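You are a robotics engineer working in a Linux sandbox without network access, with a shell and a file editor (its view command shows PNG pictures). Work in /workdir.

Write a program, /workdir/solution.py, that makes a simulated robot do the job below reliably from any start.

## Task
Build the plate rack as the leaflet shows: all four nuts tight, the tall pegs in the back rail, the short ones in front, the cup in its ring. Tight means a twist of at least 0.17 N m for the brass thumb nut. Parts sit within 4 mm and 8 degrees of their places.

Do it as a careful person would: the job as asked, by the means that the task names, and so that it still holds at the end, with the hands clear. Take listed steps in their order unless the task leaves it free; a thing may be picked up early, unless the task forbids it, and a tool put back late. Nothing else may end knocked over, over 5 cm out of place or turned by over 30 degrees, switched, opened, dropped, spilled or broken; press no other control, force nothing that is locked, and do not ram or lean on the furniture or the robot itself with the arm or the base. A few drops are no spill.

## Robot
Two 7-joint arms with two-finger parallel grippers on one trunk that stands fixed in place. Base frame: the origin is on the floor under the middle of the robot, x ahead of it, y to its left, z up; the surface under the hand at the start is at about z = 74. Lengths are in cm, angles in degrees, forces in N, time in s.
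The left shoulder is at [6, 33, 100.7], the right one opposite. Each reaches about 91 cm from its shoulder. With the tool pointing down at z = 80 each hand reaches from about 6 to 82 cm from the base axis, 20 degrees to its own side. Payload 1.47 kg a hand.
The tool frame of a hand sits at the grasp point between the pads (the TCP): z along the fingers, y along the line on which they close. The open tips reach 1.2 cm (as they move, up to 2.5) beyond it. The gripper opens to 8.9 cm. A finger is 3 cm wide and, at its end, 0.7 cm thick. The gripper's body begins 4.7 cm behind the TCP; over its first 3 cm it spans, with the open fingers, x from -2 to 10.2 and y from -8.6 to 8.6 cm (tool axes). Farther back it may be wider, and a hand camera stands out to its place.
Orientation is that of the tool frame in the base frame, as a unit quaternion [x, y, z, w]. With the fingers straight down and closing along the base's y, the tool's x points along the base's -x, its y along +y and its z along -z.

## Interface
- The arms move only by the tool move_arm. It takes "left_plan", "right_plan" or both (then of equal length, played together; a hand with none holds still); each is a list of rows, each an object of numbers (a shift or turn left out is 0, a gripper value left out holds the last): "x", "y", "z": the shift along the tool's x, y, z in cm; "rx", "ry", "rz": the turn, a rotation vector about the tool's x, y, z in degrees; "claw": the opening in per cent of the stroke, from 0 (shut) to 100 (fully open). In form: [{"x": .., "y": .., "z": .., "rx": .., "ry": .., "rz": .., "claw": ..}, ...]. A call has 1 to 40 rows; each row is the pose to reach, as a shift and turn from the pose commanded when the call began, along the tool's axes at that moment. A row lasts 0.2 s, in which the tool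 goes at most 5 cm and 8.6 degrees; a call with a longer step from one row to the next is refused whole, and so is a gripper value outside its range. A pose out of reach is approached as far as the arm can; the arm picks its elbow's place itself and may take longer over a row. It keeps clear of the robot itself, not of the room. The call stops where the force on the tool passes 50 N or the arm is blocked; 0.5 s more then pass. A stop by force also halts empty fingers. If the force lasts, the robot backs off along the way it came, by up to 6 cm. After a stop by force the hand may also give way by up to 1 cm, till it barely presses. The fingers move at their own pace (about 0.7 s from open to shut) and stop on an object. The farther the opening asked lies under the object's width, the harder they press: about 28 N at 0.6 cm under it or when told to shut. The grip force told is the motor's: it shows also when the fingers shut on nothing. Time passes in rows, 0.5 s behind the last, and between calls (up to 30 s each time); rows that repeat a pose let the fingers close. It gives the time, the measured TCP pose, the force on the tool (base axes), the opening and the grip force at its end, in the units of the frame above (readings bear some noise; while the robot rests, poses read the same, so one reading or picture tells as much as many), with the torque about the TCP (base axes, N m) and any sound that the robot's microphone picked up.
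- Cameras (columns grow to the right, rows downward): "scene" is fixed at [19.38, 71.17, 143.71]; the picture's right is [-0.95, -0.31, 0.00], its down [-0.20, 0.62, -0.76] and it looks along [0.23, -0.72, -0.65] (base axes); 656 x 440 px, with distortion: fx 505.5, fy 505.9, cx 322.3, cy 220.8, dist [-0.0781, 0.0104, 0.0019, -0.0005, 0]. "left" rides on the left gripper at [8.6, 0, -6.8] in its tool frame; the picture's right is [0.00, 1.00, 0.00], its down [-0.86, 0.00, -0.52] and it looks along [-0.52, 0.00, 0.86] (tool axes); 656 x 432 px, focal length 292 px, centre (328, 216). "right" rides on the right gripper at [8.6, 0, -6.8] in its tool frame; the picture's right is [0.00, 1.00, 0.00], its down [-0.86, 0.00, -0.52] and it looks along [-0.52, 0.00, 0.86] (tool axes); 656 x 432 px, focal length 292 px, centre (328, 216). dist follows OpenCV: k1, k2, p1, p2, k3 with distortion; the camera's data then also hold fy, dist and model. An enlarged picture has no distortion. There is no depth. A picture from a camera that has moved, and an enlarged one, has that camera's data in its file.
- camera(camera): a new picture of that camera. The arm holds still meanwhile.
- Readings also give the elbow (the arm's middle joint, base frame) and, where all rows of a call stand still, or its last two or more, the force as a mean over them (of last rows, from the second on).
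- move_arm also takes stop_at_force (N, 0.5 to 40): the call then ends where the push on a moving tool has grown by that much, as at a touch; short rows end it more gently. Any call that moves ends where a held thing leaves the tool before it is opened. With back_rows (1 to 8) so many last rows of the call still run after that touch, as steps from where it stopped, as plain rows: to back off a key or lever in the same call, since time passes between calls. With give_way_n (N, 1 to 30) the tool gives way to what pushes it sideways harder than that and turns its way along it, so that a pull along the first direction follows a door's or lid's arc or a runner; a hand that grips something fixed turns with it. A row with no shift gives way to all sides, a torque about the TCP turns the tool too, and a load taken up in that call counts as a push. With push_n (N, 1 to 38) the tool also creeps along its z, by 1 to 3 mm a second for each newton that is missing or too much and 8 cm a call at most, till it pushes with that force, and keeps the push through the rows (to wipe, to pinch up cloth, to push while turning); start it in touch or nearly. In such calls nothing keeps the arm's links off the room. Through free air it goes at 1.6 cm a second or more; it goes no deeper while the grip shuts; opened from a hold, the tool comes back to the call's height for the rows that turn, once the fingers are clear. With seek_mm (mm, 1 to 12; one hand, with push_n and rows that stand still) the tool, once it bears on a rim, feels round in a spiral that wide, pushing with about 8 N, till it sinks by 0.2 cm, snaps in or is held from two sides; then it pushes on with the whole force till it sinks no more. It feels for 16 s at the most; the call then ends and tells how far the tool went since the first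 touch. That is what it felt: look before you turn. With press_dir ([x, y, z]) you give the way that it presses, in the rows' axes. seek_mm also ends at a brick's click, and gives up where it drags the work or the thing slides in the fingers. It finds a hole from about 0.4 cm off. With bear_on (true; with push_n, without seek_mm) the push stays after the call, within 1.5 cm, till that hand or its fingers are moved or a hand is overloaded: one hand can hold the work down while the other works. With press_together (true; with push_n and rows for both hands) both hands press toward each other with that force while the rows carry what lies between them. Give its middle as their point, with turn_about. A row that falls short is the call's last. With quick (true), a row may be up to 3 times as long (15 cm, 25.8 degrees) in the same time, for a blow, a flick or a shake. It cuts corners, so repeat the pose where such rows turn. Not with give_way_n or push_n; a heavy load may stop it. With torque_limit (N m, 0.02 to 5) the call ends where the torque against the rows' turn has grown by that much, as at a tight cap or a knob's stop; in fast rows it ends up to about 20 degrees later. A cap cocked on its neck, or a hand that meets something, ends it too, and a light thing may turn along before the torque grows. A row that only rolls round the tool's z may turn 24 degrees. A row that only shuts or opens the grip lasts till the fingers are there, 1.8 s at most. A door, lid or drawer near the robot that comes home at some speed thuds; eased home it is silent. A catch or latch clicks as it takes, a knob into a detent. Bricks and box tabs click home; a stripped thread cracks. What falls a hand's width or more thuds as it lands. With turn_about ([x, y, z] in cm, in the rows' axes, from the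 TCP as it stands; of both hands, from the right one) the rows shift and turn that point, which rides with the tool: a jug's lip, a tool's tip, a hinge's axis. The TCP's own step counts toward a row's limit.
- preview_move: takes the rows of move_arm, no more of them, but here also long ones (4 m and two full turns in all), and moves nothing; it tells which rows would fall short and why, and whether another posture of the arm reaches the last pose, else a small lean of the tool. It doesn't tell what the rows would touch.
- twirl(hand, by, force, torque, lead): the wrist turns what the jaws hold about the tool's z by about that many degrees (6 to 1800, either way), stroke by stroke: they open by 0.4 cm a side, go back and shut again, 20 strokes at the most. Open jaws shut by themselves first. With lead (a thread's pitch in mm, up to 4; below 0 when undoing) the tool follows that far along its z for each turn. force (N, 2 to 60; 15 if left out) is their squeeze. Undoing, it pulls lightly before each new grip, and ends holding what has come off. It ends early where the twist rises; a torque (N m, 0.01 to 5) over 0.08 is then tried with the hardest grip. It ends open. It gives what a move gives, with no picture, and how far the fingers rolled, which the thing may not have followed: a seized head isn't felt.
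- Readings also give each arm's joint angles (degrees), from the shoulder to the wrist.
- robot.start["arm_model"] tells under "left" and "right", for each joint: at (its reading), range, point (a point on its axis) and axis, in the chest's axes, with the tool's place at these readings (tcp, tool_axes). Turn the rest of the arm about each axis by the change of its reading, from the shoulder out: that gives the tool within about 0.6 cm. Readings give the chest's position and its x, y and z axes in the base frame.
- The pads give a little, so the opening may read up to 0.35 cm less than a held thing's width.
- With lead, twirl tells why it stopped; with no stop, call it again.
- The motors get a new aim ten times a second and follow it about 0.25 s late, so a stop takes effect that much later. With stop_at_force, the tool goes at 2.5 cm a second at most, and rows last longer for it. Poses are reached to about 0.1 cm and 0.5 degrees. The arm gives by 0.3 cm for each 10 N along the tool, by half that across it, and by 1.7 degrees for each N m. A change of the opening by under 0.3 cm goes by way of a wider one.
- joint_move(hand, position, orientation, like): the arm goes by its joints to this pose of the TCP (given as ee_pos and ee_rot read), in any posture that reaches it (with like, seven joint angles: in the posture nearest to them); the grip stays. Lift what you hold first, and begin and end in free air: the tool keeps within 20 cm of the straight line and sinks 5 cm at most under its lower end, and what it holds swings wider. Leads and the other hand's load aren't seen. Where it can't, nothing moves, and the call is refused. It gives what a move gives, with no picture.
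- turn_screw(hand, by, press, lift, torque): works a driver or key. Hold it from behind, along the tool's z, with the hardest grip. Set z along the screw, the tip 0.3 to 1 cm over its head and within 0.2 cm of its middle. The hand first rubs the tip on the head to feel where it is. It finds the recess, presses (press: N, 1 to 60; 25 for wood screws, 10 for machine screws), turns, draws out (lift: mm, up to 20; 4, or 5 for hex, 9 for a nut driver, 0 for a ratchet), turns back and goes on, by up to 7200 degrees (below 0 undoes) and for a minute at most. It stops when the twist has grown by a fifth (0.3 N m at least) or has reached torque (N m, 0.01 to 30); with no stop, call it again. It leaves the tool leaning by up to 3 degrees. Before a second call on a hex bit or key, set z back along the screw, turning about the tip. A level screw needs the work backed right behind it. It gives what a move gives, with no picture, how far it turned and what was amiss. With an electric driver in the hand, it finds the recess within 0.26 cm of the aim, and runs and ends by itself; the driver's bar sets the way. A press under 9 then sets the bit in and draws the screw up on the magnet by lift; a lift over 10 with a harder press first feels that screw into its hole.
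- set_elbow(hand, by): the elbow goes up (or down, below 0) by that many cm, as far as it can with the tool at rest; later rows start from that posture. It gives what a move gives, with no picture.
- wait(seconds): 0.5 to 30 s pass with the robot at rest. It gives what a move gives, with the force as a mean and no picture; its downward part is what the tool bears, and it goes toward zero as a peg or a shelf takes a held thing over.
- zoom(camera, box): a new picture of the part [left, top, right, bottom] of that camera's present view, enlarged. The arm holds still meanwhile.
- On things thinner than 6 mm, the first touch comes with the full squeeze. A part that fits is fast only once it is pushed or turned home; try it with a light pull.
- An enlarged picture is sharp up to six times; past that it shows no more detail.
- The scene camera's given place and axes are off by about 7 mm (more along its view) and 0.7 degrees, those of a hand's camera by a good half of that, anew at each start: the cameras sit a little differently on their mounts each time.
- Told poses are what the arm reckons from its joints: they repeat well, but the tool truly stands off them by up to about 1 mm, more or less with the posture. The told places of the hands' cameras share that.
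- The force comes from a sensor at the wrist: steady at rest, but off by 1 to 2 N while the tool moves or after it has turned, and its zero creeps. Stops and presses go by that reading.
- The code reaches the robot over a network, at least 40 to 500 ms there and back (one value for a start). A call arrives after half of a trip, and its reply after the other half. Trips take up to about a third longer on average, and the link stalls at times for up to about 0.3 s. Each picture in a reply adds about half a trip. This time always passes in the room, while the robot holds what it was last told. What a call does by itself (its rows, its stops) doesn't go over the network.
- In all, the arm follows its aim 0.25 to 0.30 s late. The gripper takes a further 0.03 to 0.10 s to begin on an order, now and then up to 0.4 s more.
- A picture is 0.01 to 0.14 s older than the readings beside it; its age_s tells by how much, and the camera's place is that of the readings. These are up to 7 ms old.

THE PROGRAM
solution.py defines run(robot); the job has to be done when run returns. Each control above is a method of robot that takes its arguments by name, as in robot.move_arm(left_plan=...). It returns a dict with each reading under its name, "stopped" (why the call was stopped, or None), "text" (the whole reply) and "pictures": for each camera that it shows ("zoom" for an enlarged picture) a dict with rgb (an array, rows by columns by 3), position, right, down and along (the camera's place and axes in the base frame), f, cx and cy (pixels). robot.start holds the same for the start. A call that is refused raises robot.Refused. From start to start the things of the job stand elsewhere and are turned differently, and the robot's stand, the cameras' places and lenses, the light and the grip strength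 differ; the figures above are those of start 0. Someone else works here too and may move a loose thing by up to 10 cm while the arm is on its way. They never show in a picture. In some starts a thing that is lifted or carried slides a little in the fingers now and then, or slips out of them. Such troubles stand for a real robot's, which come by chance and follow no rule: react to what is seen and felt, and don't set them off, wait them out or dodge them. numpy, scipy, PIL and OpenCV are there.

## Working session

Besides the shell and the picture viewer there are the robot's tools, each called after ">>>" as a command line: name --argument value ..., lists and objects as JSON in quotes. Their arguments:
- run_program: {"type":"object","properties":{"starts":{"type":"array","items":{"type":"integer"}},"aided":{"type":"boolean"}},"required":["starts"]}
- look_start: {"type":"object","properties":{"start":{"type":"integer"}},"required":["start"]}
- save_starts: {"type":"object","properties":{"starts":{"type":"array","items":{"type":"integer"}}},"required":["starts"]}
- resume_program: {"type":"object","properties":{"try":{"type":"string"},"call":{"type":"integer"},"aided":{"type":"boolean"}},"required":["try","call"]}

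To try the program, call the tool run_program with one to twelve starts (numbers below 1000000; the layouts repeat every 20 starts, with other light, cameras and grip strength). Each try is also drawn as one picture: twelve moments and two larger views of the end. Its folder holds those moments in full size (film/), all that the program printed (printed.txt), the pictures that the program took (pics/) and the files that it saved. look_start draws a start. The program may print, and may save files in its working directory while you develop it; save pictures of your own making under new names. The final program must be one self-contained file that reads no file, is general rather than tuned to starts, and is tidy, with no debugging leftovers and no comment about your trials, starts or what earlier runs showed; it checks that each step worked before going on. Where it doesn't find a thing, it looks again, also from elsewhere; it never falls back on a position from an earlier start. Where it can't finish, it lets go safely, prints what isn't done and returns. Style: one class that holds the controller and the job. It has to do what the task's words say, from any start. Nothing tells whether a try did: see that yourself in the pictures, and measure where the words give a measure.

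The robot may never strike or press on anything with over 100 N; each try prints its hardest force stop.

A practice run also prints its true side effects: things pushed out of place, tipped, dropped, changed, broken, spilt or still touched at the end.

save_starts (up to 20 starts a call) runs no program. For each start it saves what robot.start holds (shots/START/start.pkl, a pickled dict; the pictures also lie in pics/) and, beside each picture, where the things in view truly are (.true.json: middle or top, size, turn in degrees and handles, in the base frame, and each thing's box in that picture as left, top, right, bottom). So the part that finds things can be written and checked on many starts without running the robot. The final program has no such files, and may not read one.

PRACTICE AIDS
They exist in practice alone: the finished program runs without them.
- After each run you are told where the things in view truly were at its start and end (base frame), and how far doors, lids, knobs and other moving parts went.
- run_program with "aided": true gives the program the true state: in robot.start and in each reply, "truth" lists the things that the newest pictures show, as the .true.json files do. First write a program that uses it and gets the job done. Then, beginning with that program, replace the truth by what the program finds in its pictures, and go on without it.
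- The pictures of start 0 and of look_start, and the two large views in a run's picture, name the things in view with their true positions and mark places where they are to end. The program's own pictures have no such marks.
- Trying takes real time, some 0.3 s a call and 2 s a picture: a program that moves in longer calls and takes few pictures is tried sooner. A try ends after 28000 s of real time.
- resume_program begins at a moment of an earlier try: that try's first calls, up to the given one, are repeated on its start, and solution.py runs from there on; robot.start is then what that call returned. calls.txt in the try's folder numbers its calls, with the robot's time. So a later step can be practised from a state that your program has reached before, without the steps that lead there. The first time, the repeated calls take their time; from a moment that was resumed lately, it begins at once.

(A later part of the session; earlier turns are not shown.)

```bash
cd /workdir && cat src/dev.py mk.py ed.py ev.py seg.sh ctx.sh mv.py t6.py exp_rec.py; ls runs | tail -30
```

```text
import sys, pickle, base64, traceback, zlib
np.set_printoptions(linewidth=250, suppress=True, precision=2)
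LOG, VIEWS, STATES, FITS = [], [], {}, []
def log(*a):
    LOG.append(' '.join(' '.join(f'{x:.3g}' if isinstance(x, float) else str(x) for x in a).replace('array', '').replace('[ ', '[').split()).replace(' ]', ']').replace('[ ', '['))
class Spy:
    def __init__(s, r): s.r = r; s.start = r.start; s.Refused = r.Refused; s.n = 0; s.drop = None; s.planned = set(); s.rng = np.random.default_rng()
    def __getattr__(s, name):
        def f(**k):
            h = s.b.hand
            if name == 'move_arm' and s.b.held and s.drop and len(k[h + '_plan']) > 4:
                s.drop[0] -= 1
            if name == 'move_arm' and s.b.held and s.drop and s.drop[0] < 0:
                rows = k[h + '_plan']; i = int(s.drop[1] * (len(rows) - 2)); s.drop = None
                rows = [dict(r) for r in (rows + rows[-1:] * 3)[:i + 4]]; rows[i]['claw'] = (SIZE[s.b.held.kind][1] + 1.) / .089
                s.r.move_arm(**{h + '_plan': rows}); s.n += 1; log('DROP', s.b.held.kind, i, len(k[h + '_plan']))
                r = s.r.move_arm(**{h + '_plan': [dict(claw=0 if s.b.held.kind != 'cup' else 80)]})
                if s.b.held.kind == 'cup': r[h + '_opening'] = 0.
                r['stopped'] = 'the held thing left the tool; the commanded pose is now the measured one'
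            else:
                r = getattr(s.r, name)(**k)
            s.n += 1
            if name in ('camera', 'zoom'):
                p = list(r['pictures'].values())[0]; b = s.b
                VIEWS.append(dict(p, rgb=cv2.imencode('.png', p['rgb'])[1].tobytes(), tool=b.tool(), opening=b.read('opening'), hand=h, truth=r.get('truth'),
                                  tag=traceback.extract_stack()[-3].name, args={k: v for k, v in sys._getframe(2).f_locals.items() if k in ('kind', 'frame', 'freedom')}, state=b.state()))
                log(f'#{s.n} V{len(VIEWS)-1}', VIEWS[-1]['tag'], round(p['f'] / 292, 1))
            else:
                rows = k.get(h + '_plan', [])
                T = pose(r[h + '_ee_pos'], Rotation.from_quat(r[h + '_ee_rot']).as_rotvec(degrees=True))
                ang = np.array([heading((-T[1, 1], T[0, 1])), heading((-T[2, 2], T[2, 0])), np.degrees(T[2, 1])])
                log(f'#{s.n} t{r["time"]}', h[0], name.replace('move_arm', 'mv'), len(rows) or '', {a: v for a, v in k.items() if 'plan' not in a and a not in ('hand', 'press_dir')} or '',
                    np.array(r[h + '_ee_pos']), ang.round(1), *(('F', np.array(r[h + '_ft_force']), 'M', np.array(r[h + '_moment'])) if len(k) > 1 and 'elbow' not in name else ()), f"o{r[h + '_opening']}/{r[h + '_finger_force']:.0f}", *[w.upper() for w in ('thud', 'crack', 'click', 'sound') if w in r['text']],
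                    'J', *[round(r[h + '_joint angles'][j]) for j in (0, 2, 5, 6)], 'ez', round(r[h + '_elbow'][2]), (r['stopped'] or '').replace("; the commanded pose now lies on the row's line, as far along as the tool got", ' LINE').replace('the force on the tool changed by as much as was asked', 'FORCE').replace('; the commanded pose is now the measured one', ' MEAS').replace(' (left hand)', '').replace(' (right hand)', ''),
                    {a: v for a, v in r.items() if any(w in a for w in ('sound', 'rolled', 'strokes', 'touch', 'heard'))} or '')
            return r
        return f
class Dev(RackBuilder):
    def state(self):
        return pickle.dumps({k: v for k, v in vars(self).items() if k not in ('robot', 'reading')})
    def checkpoint(self):
        n = sum(s.done for s in self.seats)
        STATES[n] = (self.robot.n, self.state(), {k: v for k, v in self.reading.items() if k not in ('pictures', 'truth', 'text')})
        log('==== SEAT', n, 'call', self.robot.n)
        if DROPS and n not in self.robot.planned:
            self.robot.planned.add(n); rng = self.robot.rng
            if rng.random() < DROPS.get(self.seats[n].kind[0], 0): self.robot.drop = [int(rng.random() < .25), rng.random()]
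        if n >= STOP_AT: raise RuntimeError('dev stop')
def run(robot):
    spy = Spy(robot)
    if RESUME:
        n, state, reading = pickle.loads(zlib.decompress(base64.b64decode(RESUME)))
        blank = dict(rgb=np.zeros((432, 656, 3), np.uint8), f=292., cx=328., cy=216.)
        spy.start = {**reading, 'pictures': {'left': blank, 'right': blank}}; spy.n = n
    b = spy.b = Dev(spy)
    if RESUME: vars(b).update(pickle.loads(state))
    try:
        EXPERIMENT(b) if 'EXPERIMENT' in globals() else b.build()
    except Exception:
        print(traceback.format_exc()[-900:]); log(traceback.format_exc())
    finally:
        open('log.txt', 'w').write('\n'.join(LOG) + '\n'); pickle.dump(STATES, open('states.pkl', 'wb'))
        for i in range(0, len(VIEWS), 20): pickle.dump(VIEWS[i:i + 20], open(f'views{i:03}.pkl', 'wb'))
"""mk.py [stop=N] [resume=RUN:SEAT] [exp=file]"""
import sys,pickle,base64,zlib,glob
o=dict(a.split('=') for a in sys.argv[1:])
s=open('src/vision.py').read()+open('src/control.py').read()+open('src/dev.py').read()
r=None
if 'resume' in o:
    run,n=o['resume'].split(':'); d=glob.glob(f'runs/{run}*')[0]; st=pickle.load(open(d+'/states.pkl','rb'))[int(n)]
    r=base64.b64encode(zlib.compress(pickle.dumps(st))); print('resume',d,'call',st[0])
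s+=f"\nRESUME = {r!r}\nSTOP_AT = {o.get('stop',99)}\n"
s+=f"DROPS = { {k[0]: float(k[1:]) for k in o['drops'].split(',')} if 'drops' in o else None}\n"
if 'exp' in o: s+=open(o['exp']).read()
open('solution.py','w').write(s)
def edit(path,*pairs):
    s=open('/workdir/src/'+path+'.py').read()
    for a,b in pairs:
        if isinstance(a,tuple):
            i=s.index(a[0]);j=s.index(a[1],i+1);s=s[:i]+b+s[j:]
        else:
            assert s.count(a)==1,(s.count(a),a)
            s=s.replace(a,b)
    open('/workdir/src/'+path+'.py','w').write(s)
"""ev.py run ... : compact story of every seat with trouble"""
import sys,re,itertools,glob
AB={'slipped out':'slip','turned upright':'UP','not where it had':'moved','did not get hold':'miss','did not get to':'noreach','held up':'heldup','no room':'noroom','not both':'unseen','not in its place':'notinplace','stuck':'stuck','did not go into':'nofit','not on its stud':'nostud','come tight':'loose','check the camera':'calib'}
runs=[d for a in sys.argv[1:] for d in sorted(glob.glob('runs/'+(a.replace('_','_start') if '_' in a else a+'_*')))]
for run in runs:
    out=[];fails=0
    for seg in ('-1 \n'+open(f'{run}/log.txt').read()).split('==== SEAT '):
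        ev=[]
        for l in seg.split('\n'):
            if l.startswith('DROP'): ev.append('D')
            elif l.startswith('TROUBLE'): ev.append(next((v for k,v in AB.items() if k in l),l))
            elif l.startswith('strays 1'): ev.append('s')
            elif l.startswith('strays 2'):
                m=re.search(r'\[\(\[([^\]]*)\]',l)
                if m: x=m.group(1).replace(',',' ').split(); ev.append(f'(z{float(x[2]):.1f} u{float(x[3]):.1f} {x[4]})')
                else: ev.append('x')
            elif l.startswith('plan') and float(re.search(r'(left|right) (\S+)',l).group(2))>25: ev.append('c'+re.search(r'(left|right) (\S+)',l).group(2))
            elif l.startswith('FAIL'): ev.append('FAIL')
            elif l.startswith('Traceback'): ev.append('CRASH')
        s=' '.join(k+(f'*{n}' if n>1 else '') for k,n in ((k,len(list(g))) for k,g in itertools.groupby(ev)))
        fails=fails+1 if 'FAIL' in ev else 0
        if ev and fails<2: out.append(f'  {seg.split()[0]}: '+s.replace('D slip','D')[:330])
    print(run[5:],*(['\n'+'\n'.join(out)] if out else ['clean']))
#!/bin/bash
# seg.sh RUN FROMSEAT [TOSEAT]
awk -v a=$2 -v b=${3:-$2} '/^==== SEAT/{on=($3>=a&&$3<=b)} on' runs/$1/log.txt | sed -e "s/stopped in row/row/; s/'stop_at_force': /saf/; s/it sank and bears again, or is held from two sides/SANK/; s/the left tool went since the first touch/went/; s/the right tool went since the first touch/went/; s/ ez [0-9]*//" | cut -c1-${W:-190}
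#!/bin/bash
# ctx.sh RUN PATTERN BEFORE AFTER [N]
grep -m${5:-1} -B$3 -A$4 -E "$2" runs/${1/_/_start}/log.txt | sed -e "s/stopped in row/row/; s/'stop_at_force': /saf/; s/'torque_limit': /tq/; s/it sank and bears again, or is held from two sides/SANK/; s/the [a-z]* tool went since the first touch/went/; s/view_from_above/vfa/; s/the torque grew by the amount asked/TORQUE/" | cut -c1-${W:-170}
"""mv.py cols scale run:idx,idx ... : plain views"""
from dv import *
ims=[];L=[]
for a in sys.argv[3:]:
    run,idx=a.split(':')
    for i in map(int,idx.split(',')):
        s=pickle.load(open(f"/workdir/runs/{run.replace('_','_start')}/views{i//20*20:03}.pkl",'rb'))[i%20]
        ims.append(builder(s)[1].rgb); L.append(f"{run} {i}")
grid(ims,L,int(sys.argv[1]),float(sys.argv[2]))
from dv import *
def load(run,i): return builder(pickle.load(open(f"/workdir/runs/{run.replace('_','_start')}/views{i//20*20:03}.pkl",'rb'))[i%20])
def back(v,px,z):
    d=v.camera[:3,:3]@np.r_[(np.array(px)-v.centre)/v.f,1]; return v.camera[:3,3]+d*(z-v.camera[2,3])/d[2]
if __name__=='__main__':
    b,v=load('015_41',41); p=back(v,(365/.75,102/.75),75.2); print(p, v.camera[:3,3])
    for g in stray_guesses(v,'nut',74,30):
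        if norm(middle_of('nut',g)[:2]-p[:2])<1.5:
            r=fit(v,'nut',g,stray_freedom('nut'),(.7,.35,.15),outline); print(middle_of('nut',g),g[:3,2],middle_of('nut',r.pose),r.share)
def EXPERIMENT(b):
    if not b.mounts: b.persist(4, b.survey)
    for n, seat in enumerate(b.seats):
        if seat.done: continue
        if n >= STOP_AT: break
        STATES[n] = (b.robot.n, b.state(), {k: v for k, v in b.reading.items() if k not in ('pictures', 'truth', 'text')}); log('==== SEAT', n, 'call', b.robot.n)
        rng = b.robot.rng
        b.robot.drop = [int(rng.random() < .25), rng.random()] if rng.random() < DROPS.get(seat.kind[0], 0) else None
        try:
            with contextlib.redirect_stdout(None):
                while not seat.done: b.persist(9, b.fit_part, seat)
        except RuntimeError as e:
            print('FAIL', n, e); log('FAIL', e); b.withdraw()
            if n < 4: return
    try: b.review([s for s in b.seats[4:] if s.done])
    except LookupError as e: print(e)
    b.withdraw()
import contextlib
014_start41
014_start42
014_start44
014_start46
014_start47
014_start51
014_start54
014_start55
014_start56
014_start57
015_start41
015_start43
015_start44
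015_start46
015_start51
015_start54
015_start58
015_start59
016_start60
016_start61
016_start62
016_start63
016_start64
016_start65
016_start66
016_start67
016_start68
016_start69
016_start70
016_start71
```

```bash
cd /workdir && ./seg.sh 016_start64 7 | head -70
```

```text
==== SEAT 7 call 402
plan nut left 10.2 [39.13 -2.14 76.58 -55.23 64.] [48.65 40.21 76.91 90. -28.14] 0
#403 t838.5 l mv 14 [39.28 -2.26 83.01] [-54.9 63.9 0.2] o3.31/0 J 28 14 41 -175
#404 V70 sight 3.1
sight nut [0. -0.03 0.03 0.06 0.15 -0.] 0.411 1
TROUBLE the nut was not where it had been seen
#405 t843.5 l mv 11 [37.53 -0.71 95.74] [-46.4 15.2 -0.1] o8.89/0 J 147 -110 56 -34
#406 t844.8 l set_elbow {'by': 25} [37.53 -0.7 95.69] [-46.4 15.2 -0.1] o8.89/0 J 168 -124 44 -17
#407 V71 view_from_above 1
frame [-0.02 0.04 0.05 0. 0. 0.42] 0.997 0.765
strays 1 [([39.84, -3.97, 77.59, -0.02, 0.98, 1.]), ([43.04, 1.58, 78.24, 0.01, 0.83, 0.81])]
#408 t851.7 l mv 7 [40.79 2.96 88.95] [-40.5 15. -0.1] o8.89/0 J 150 -108 31 -16
#409 V72 view_from_above 2.4
#410 t854.5 l mv 9 [31.17 -4.97 88.92] [-34.5 15.1 -0.1] o8.89/0 J 158 -100 34 2
#411 V73 view_from_above 2.2
strays 2 [([39.68, -3.93, 75.3 , -0.03, 0.98, 1.])]
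plan nut left 8.04 [38.64 -2.48 76.66 -54.37 64.] [34.65 -0.95 76.91 -90. -27.91] 0
#412 t863.0 l mv 8 [31.22 -4.96 102.03] [-34.1 14.9 -0.3] o8.89/0 J 162 -117 63 -4
#413 t864.1 l set_elbow {'by': 25} [31.29 -5. 101.94] [-34.1 14.9 -0.3] o8.89/0 J 171 -122 58 4
#414 t868.2 l mv 17 [39.97 32.97 105.95] [-0.1 -0.1 0.1] o8.89/0 J 138 -148 83 -17
#415 t872.2 l joint_move {'position': [39.97, 32.97, 105.95], 'orientation': [1.0, -0.001, -0.001, 0.001], 'like': [0, -25, 0, 125, 0, 80, 0]} [39.92 33.01 106.] [-0.2 0. 0.3] F [0.2 -1. 0.4
#416 t877.1 l mv 19 [38.74 -2.42 82.98] [-54.2 63.6 0.1] o3.28/0 J 60 -20 -74 10
#417 V74 sight 3.2
sight nut [-0.03 0. 0.05 0.25 -0.83 -0.] 0.964 1
#418 t879.1 l mv 5 [38.68 -2.37 79.32] [-54.7 63.9 0.1] o3.28/0 J 58 -18 -80 10
#419 t881.4 l mv 9 {saf7} [38.65 -2.38 77.59] [-54.7 64. -0.2] F [-0.8 0. 1.3] M [0.02 -0.03 0.06] o3.28/0 J 57 -16 -82 9 row 8: FORCE LINE
TROUBLE the fingers did not get hold of the nut
#420 t885.7 l mv 17 [36.99 -0.98 95.69] [-47.6 14.8 -0.1] o8.89/0 J 93 -44 42 12
#421 V75 view_from_above 1
frame [0.01 -0.02 0.01 0. 0. -0.06] 0.99 0.757
strays 1 [([39.68, -3.87, 75.58, -0.05, 0.96, 1.]), ([42.99, 1.57, 78.2 , 0.01, 0.83, 0.81])]
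#422 t892.8 l mv 8 [40.73 2.84 86.97] [-40.8 15. -0.2] o8.89/0 J 92 -51 25 4
#423 V76 view_from_above 2.4
#424 t895.6 l mv 9 [30.87 -4.63 86.88] [-34.1 15.2 -0.2] o8.89/0 J 94 -37 28 38
#425 V77 view_from_above 2.1
strays 2 [([39.64, -3.92, 75.28, -0.03, 0.98, 1.])]
plan nut left 8.27 [38.65 -2.44 76.64 -56.12 64.] [34.65 -0.95 76.91 -90. -27.87] 0
#426 t906.0 l mv 12 [38.61 -2.4 83.1] [-56. 63.6 0.1] o3.24/0 J 96 -59 -86 47
#427 V78 sight 3.2
sight nut [-0.04 -0.02 0.03 -0.13 -0.72 -0.] 0.982 1
#428 t908.0 l mv 5 [38.63 -2.4 79.46] [-56. 64.1 -0.] o3.24/0 J 91 -52 -89 46
#429 t910.3 l mv 9 {saf7} [38.65 -2.4 77.61] [-55.9 64.5 -0.2] F [-0.5 0.4 1.3] M [0.03 -0.01 0.] o3.24/0 J 90 -49 -90 46 row 8: FORCE LINE
TROUBLE the fingers did not get hold of the nut
#430 t914.5 l mv 17 [36.96 -0.9 95.67] [-47.5 15.1 -0.2] o8.89/0 J 105 -92 -71 132
#431 t916.2 l set_elbow {'by': 25} [36.95 -0.97 95.72] [-47.6 15. -0.1] o8.89/0 J 78 -38 -53 167
#432 V79 view_from_above 1
frame [0.08 -0.02 -0.02 0. 0. -0.02] 0.987 0.762
strays 1 [([39.69, -3.98, 76.2 , -0.05, 0.96, 1.]), ([42.92, 1.43, 78.39, -0. , 0.83, 0.81]), ([45.43, 12.94, 79.46, 0. , 0.66, 1.])]
#433 t924.1 l mv 8 [40.73 2.76 87.57] [-41.2 15. -0.2] o8.89/0 J 78 -50 -44 152
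#434 t925.3 l set_elbow {'by': 25} [40.73 2.73 87.6] [-41.2 15.1 -0.] o8.89/0 J 70 -38 -42 160
#435 V80 view_from_above 2.4
#436 t928.1 l mv 9 [30.86 -4.75 87.52] [-34.4 15. 0.2] o8.89/0 J 106 -62 -45 176
#437 t929.1 l set_elbow {'by': 25} [30.86 -4.76 87.52] [-34.4 15. 0.2] o8.89/0 J 106 -62 -45 176
#438 V81 view_from_above 2.1
strays 2 [([39.62, -3.95, 75.34, -0.03, 0.98, 1.])]
plan nut left 8.14 [38.61 -2.49 76.7 -55.2 64.] [34.65 -0.94 76.91 -90. -27.86] 0
#439 t937.4 l mv 8 [30.88 -4.76 102.02] [-34.4 15. 0.2] o8.89/0 J 116 -88 -71 170
#440 t938.4 l set_elbow {'by': 25} [30.87 -4.76 102.02] [-34.4 15. 0.2] o8.89/0 J 116 -86 -70 172
#441 t942.5 l mv 17 [40.03 32.96 106.05] [0. 0.1 -0.1] o8.89/0 J 73 -98 -84 152
#442 t943.7 l set_elbow {'by': 25} [40.03 33.01 106.04] [-0. 0.1 0.] o8.89/0 J 74 -86 -80 165
#443 t948.7 l joint_move {'position': [40.03, 33.01, 106.04], 'orientation': [1.0, 0.0, 0.001, 0.0], 'like': [0, -25, 0, 125, 0, 80, 0]} [40. 33.03 106.04] [-0.1 0.1 -0.] F [0.9 -2.8 0.6] M 
#444 t953.6 l mv 19 [38.68 -2.55 83.19] [-54.8 64. 0.1] o3.31/0 J 62 -24 -75 12
#445 V82 sight 3.2
sight nut [-0.01 -0.05 0.07 -0.05 -0.8 -0.] 0.964 1
#446 t955.6 l mv 5 [38.68 -2.41 79.49] [-55. 64. 0.2] o3.31/0 J 61 -21 -81 12
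#447 t958.0 l mv 9 {saf7} [38.68 -2.35 77.58] [-54.9 64.4 -0.1] F [-0.4 0.3 1.4] M [-0.02 -0.04 0.03] o3.31/0 J 60 -19 -83 12 row 8: FORCE LINE
TROUBLE the fingers did not get hold of the nut
#448 t962.2 l mv 17 [36.95 -1.02 95.71] [-47.6 14.9 -0.] o8.89/0 J 99 -49 43 15
#449 V83 view_from_above 1
frame [-0.07 0.05 0.03 0. 0. -0.] 0.987 0.762
```

```bash
cd /workdir && python3 ev.py 016_68; grep -n -E "leaflet|stock" runs/016_start68/log.txt | cut -c1-250; ./seg.sh 016_start68 1 | head -40; cat dv.py
```

```text
016_start68 
  1: miss s*16
14:board [57.21 24.55 74. 0. 0. -87.67] leaflet [68.27 20.13 74. 0. 0. -89.43]
31:board [57.28 24.46 74. 0. 0. -87.58] leaflet [67.89 30.17 74. 0. 0. -89.36]
32:stock [('bearer', ([55.84, 50.3 , -177.33])), ('bearer', ([57.04, 42.85, -171.02])), ('rail', ([43.81, 16.77, 94.75])), ('rail', ([35.79, 21.69, 91.94])), ('nut', ([37.92, -12.01, 0.])), ('nut', ([37.62, -5.49, 0.])), ('nut', ([38.54, 4.13, 0.])),
38:stock [('nut', ([49.6 , -23.41, 0.]))]
41:stock []
==== SEAT 1 call 50
plan bearer left 0.00191 [55.84 50.3 76.85 2.67 0.] [56.8 35.66 78.05 2.29 0.] 0
#51 t100.2 l mv 16 [55.76 50.29 83.33] [2.7 0.1 0.2] o3.27/0 J 1 -21 46 -24
#52 V21 sight 1.3
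sight bearer [0.14 0.06 0. 0. 0. -0.07] 0.986 1
#53 t101.9 l mv 5 [55.68 50.26 78.89] [2.7 0.1 0.2] o3.27/0 J 0 -20 40 -26
#54 t104.1 l mv 8 {saf7} [55.68 50.2 76.79] [2.7 0.1 0.2] F [0.2 -0.4 0.] M [0.07 0.03 0.] o3.27/0 J 0 -20 38 -28
#55 t105.5 l mv 2 [55.68 50.2 76.79] [2.7 0.1 0.2] o0.0/22 J 0 -20 38 -28
#56 t106.9 l mv 2 [55.68 50.2 76.79] [2.7 0.1 0.2] o3.27/0 J 0 -20 38 -28
TROUBLE the fingers did not get hold of the bearer
#57 t110.9 l mv 17 [51.77 50.27 95.71] [-0.8 15.1 0.1] o8.89/0 J 2 -24 43 -27
#58 V22 view_from_above 1
board [-0.08 -0.07 0. 0. 0. 0.09] 0.9 0.458
strays 1 []
#59 t115.4 l mv 6 [57.38 47.86 95.73] [-5.1 14.8 0.] o8.89/0 J 4 -22 45 -30
#60 V23 view_from_above 1
board [0. 0.09 0.01 0. 0. 0.03] 0.906 0.485
strays 1 []
#61 t120.8 l mv 10 [40.32 45.67 95.67] [-1.8 15.1 -0.2] o8.89/0 J -3 -19 46 -19
#62 V24 view_from_above 1
board [-0.07 -0.13 0. 0. 0. 0.01] 0.875 0.244
strays 1 []
#63 t126.6 l mv 14 [53.35 20.14 95.69] [6.6 15.1 0.2] o8.89/0 J 7 10 43 28
#64 V25 view_from_above 1
board [0.09 0.16 -0.01 0. 0. 0.04] 0.889 0.725
strays 1 []
#65 t131.4 l mv 9 [40.38 20.45 95.72] [2.3 15. -0.2] o8.89/0 J 13 9 46 26
#66 V26 view_from_above 1
board [0.12 -0.12 -0.03 0. 0. -0.24] 0.895 0.363
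strays 1 []
#67 t137.0 l mv 12 [40.3 -1.31 95.69] [-1.9 15.1 -0.3] o8.89/0 J 17 31 48 54
#68 V27 view_from_above 1
board [0.12 0.07 -0. 0. 0. 0.08] 0.905 0.16
strays 1 []
#69 t142.1 l mv 10 [56.47 -5.32 95.62] [-16. 15. 0.2] o8.89/0 J 16 27 52 35
#70 V28 view_from_above 1
board [0.07 0.08 0.02 0. 0. 0.12] 0.913 0.35
strays 1 []
#71 t147.4 l mv 11 [40.37 -16.57 95.76] [-12.8 15.2 0.2] o8.89/0 J 33 30 56 61
#72 V29 view_from_above 1
import pickle,time,glob,sys
exec(open('/workdir/src/vision.py').read()+open('/workdir/src/control.py').read())
from show import shots, grid
from lay import truth
np.set_printoptions(linewidth=200,suppress=True,precision=2)
def log(*a): print(*(f'{x:.3f}' if isinstance(x,float) else x for x in a))
def views(run):
    V=[]
    for f in sorted(glob.glob(f'/workdir/runs/{run}/views*.pkl')): V+=pickle.load(open(f,'rb'))
    return V
def builder(s):
    """a builder frozen at a saved view"""
    b=RackBuilder.__new__(RackBuilder); vars(b).update(pickle.loads(s['state']))
    p=dict(s,rgb=cv2.imdecode(np.frombuffer(s['rgb'],np.uint8),1))
    v=make_view(p,s['tool'],b.mounts.get(b.hand,NOMINAL_MOUNT),s['opening']); v.tag=s['tag']
    b.tool=lambda: s['tool']; b.look=lambda *a: v; b.reading={b.hand+'_opening':s['opening']}
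    return b,v
def draw(v,fits=(),k=2,mask=True):
    im=v.rgb.copy()
    if mask: im[v.clear==0]=im[v.clear==0]*.8+(0,0,70)
    im=cv2.resize(im,None,fx=k,fy=k,interpolation=cv2.INTER_CUBIC).clip(0,255).astype('u1')
    for f in fits:
        m=f.match
        if m is None: continue
        for p,g in zip(project(v,apply(f.pose,m.points)),m.good):
            cv2.circle(im,tuple(int(x) for x in (p+.5)*k),2,(0,255,0) if g else (255,0,255),-1)
    return im
def tpose(o):
    n=o['name'];c=o['centre']
    if 'board' in n: return 'board',pose((c[0],c[1],74),(0,0,o['yaw']))@pose((-4,0,0))
    if 'bearer' in n: return 'bearer',pose((c[0],c[1],c[2]-1),(0,0,o['yaw']+90))
    for k in ('rail','cup','nut','tall peg','short peg'):
        if k in n: return k,pose((c[0],c[1],c[2]-SIZE[k][2]/2),(0,0,o['yaw']))
    return n,None
_fit=fit; FITS=[]
def fit(view,*a,**k):
    r=_fit(view,*a,**k); FITS.append((view,a[0],r)); return r
if __name__=='__main__':
    V=views(sys.argv[1]); idx=[i for a in sys.argv[4:] for i in range(int(a.split('-')[0]),min(len(V),int(a.split('-')[-1])+1))]
    grid([builder(V[i])[1].rgb for i in idx],[f"{i} {V[i]['tag']}" for i in idx],int(sys.argv[2]),float(sys.argv[3]))
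```

```bash
cd /workdir && python3 mv.py 3 0.8 016_64:71,74,76 016_68:22,23,31
```

```text
(no output)
```

View /workdir/pics/m.png

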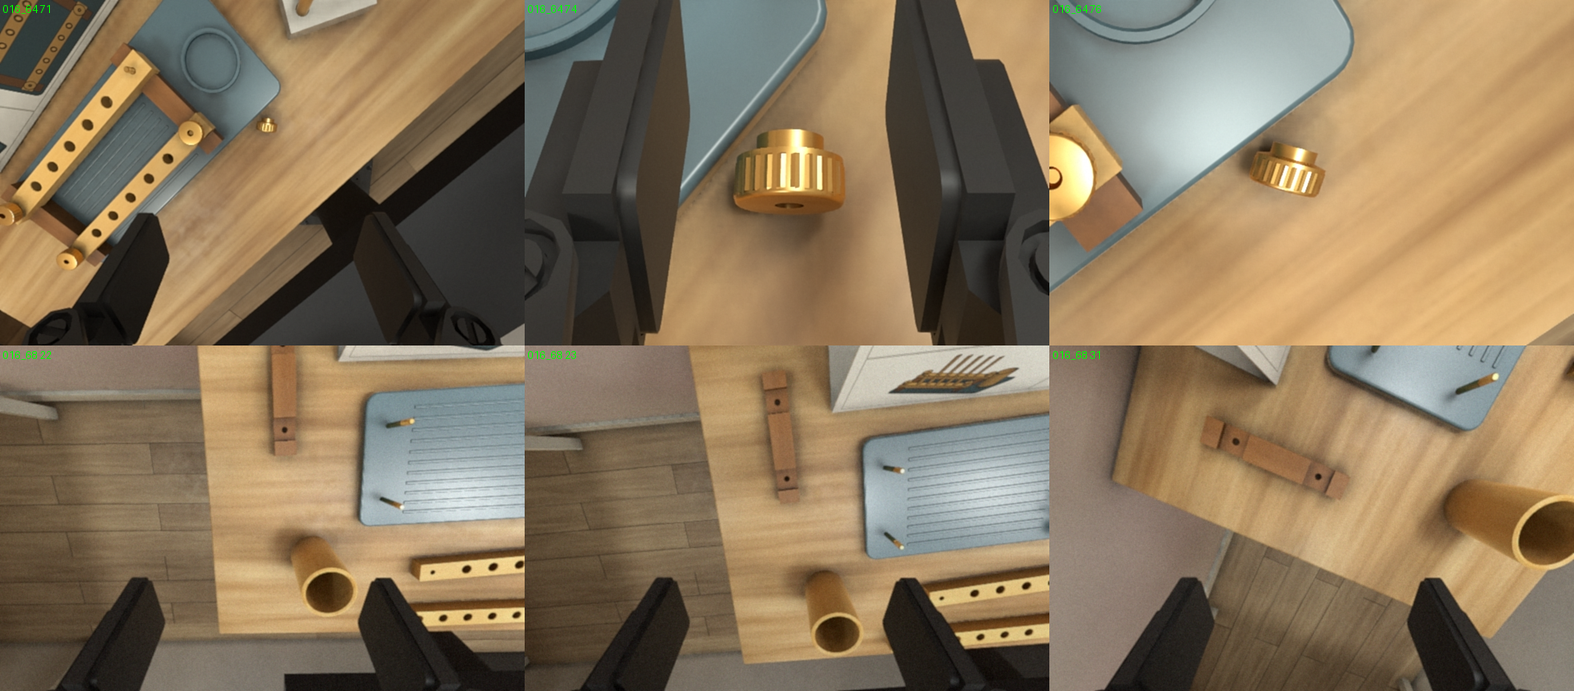

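```bash
cd /workdir && cat st.py; ls runs | awk -F_ '{print $1}' | sort | uniq -c | tr '\n' ' '; python3 st.py 2>&1 | tail -40
```

```text
import glob,re,collections,sys
n=collections.Counter();ev=[]
for f in sorted(glob.glob('runs/*/log.txt')):
    if f[5:8]<(sys.argv[1:]+['000'])[0]: continue
    t=open(f).read().split('\n')
    for i,l in enumerate(t):
        m=re.match(r'grip (.*) change \[([^\]]*)\] (\S+)',l)
        if m:
            n[m[1]]+=1; x=[float(a) for a in m[2].split()]
            if (abs(x[2])>.18 or abs(x[4])>3) and float(m[3])>.7 and not any('strays 2' in k for k in t[max(0,i-16):i]): ev.append((f[5:-8],m[1],x[0],x[2],x[4]))
        if 'left the tool' in l and 'stopped in row' in l: ev.append((f[5:-8],'OUT',l.split()[1],re.search(r'row \d+',l)[0],t[i+1][8:22]))
print(n)
for e in ev: print(*e)
      1 002       1 003       1 004       1 005       1 006       1 007       6 008       1 009       3 010       5 011      10 012       9 013      10 014       8 015      12 016 Counter({'tall peg': 207, 'nut': 193, 'bearer': 138, 'short peg': 114, 'rail': 98, 'cup': 19})
011_start21 short peg -1.15 -0.17 5.7
011_start24 tall peg -0.19 -1.18 4.67
011_start26 tall peg 0.13 -0.81 3.55
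011_start26 tall peg -0.57 -0.65 4.11
012_start42 OUT t172.8 row 9 the nut slippe
012_start45 nut 0.85 1.02 19.0
012_start48 nut 0.13 0.36 2.02
012_start49 bearer 0.01 -0.25 -0.3
012_start49 OUT t345.1 row 14 the nut slippe
012_start52 nut 0.08 0.3 2.76
013_start42 rail -0.01 -0.23 -3.42
013_start42 OUT t187.9 row 5 the rail slipp
013_start47 OUT t175.0 row 6 the rail slipp
014_start55 OUT t76.4 row 12 the bearer sli
015_start41 short peg -1.14 0.27 7.26
015_start43 nut 0.25 -0.48 1.85
015_start43 OUT t508.4 row 11 the nut slippe
015_start51 nut -0.15 0.3 13.57
015_start51 nut 0.78 1.12 14.34
015_start58 OUT t281.2 row 8 the nut slippe
015_start58 OUT t592.9 row 9 the nut slippe
016_start60 OUT t135.8 row 8 the bearer sli
016_start64 OUT t149.4 row 9 the rail slipp
016_start64 OUT t449.9 row 10 the nut slippe
016_start67 OUT t148.3 row 10 the bearer sli
016_start67 OUT t749.3 row 10 the nut slippe
016_start71 OUT t77.3 row 9 the bearer sli
```

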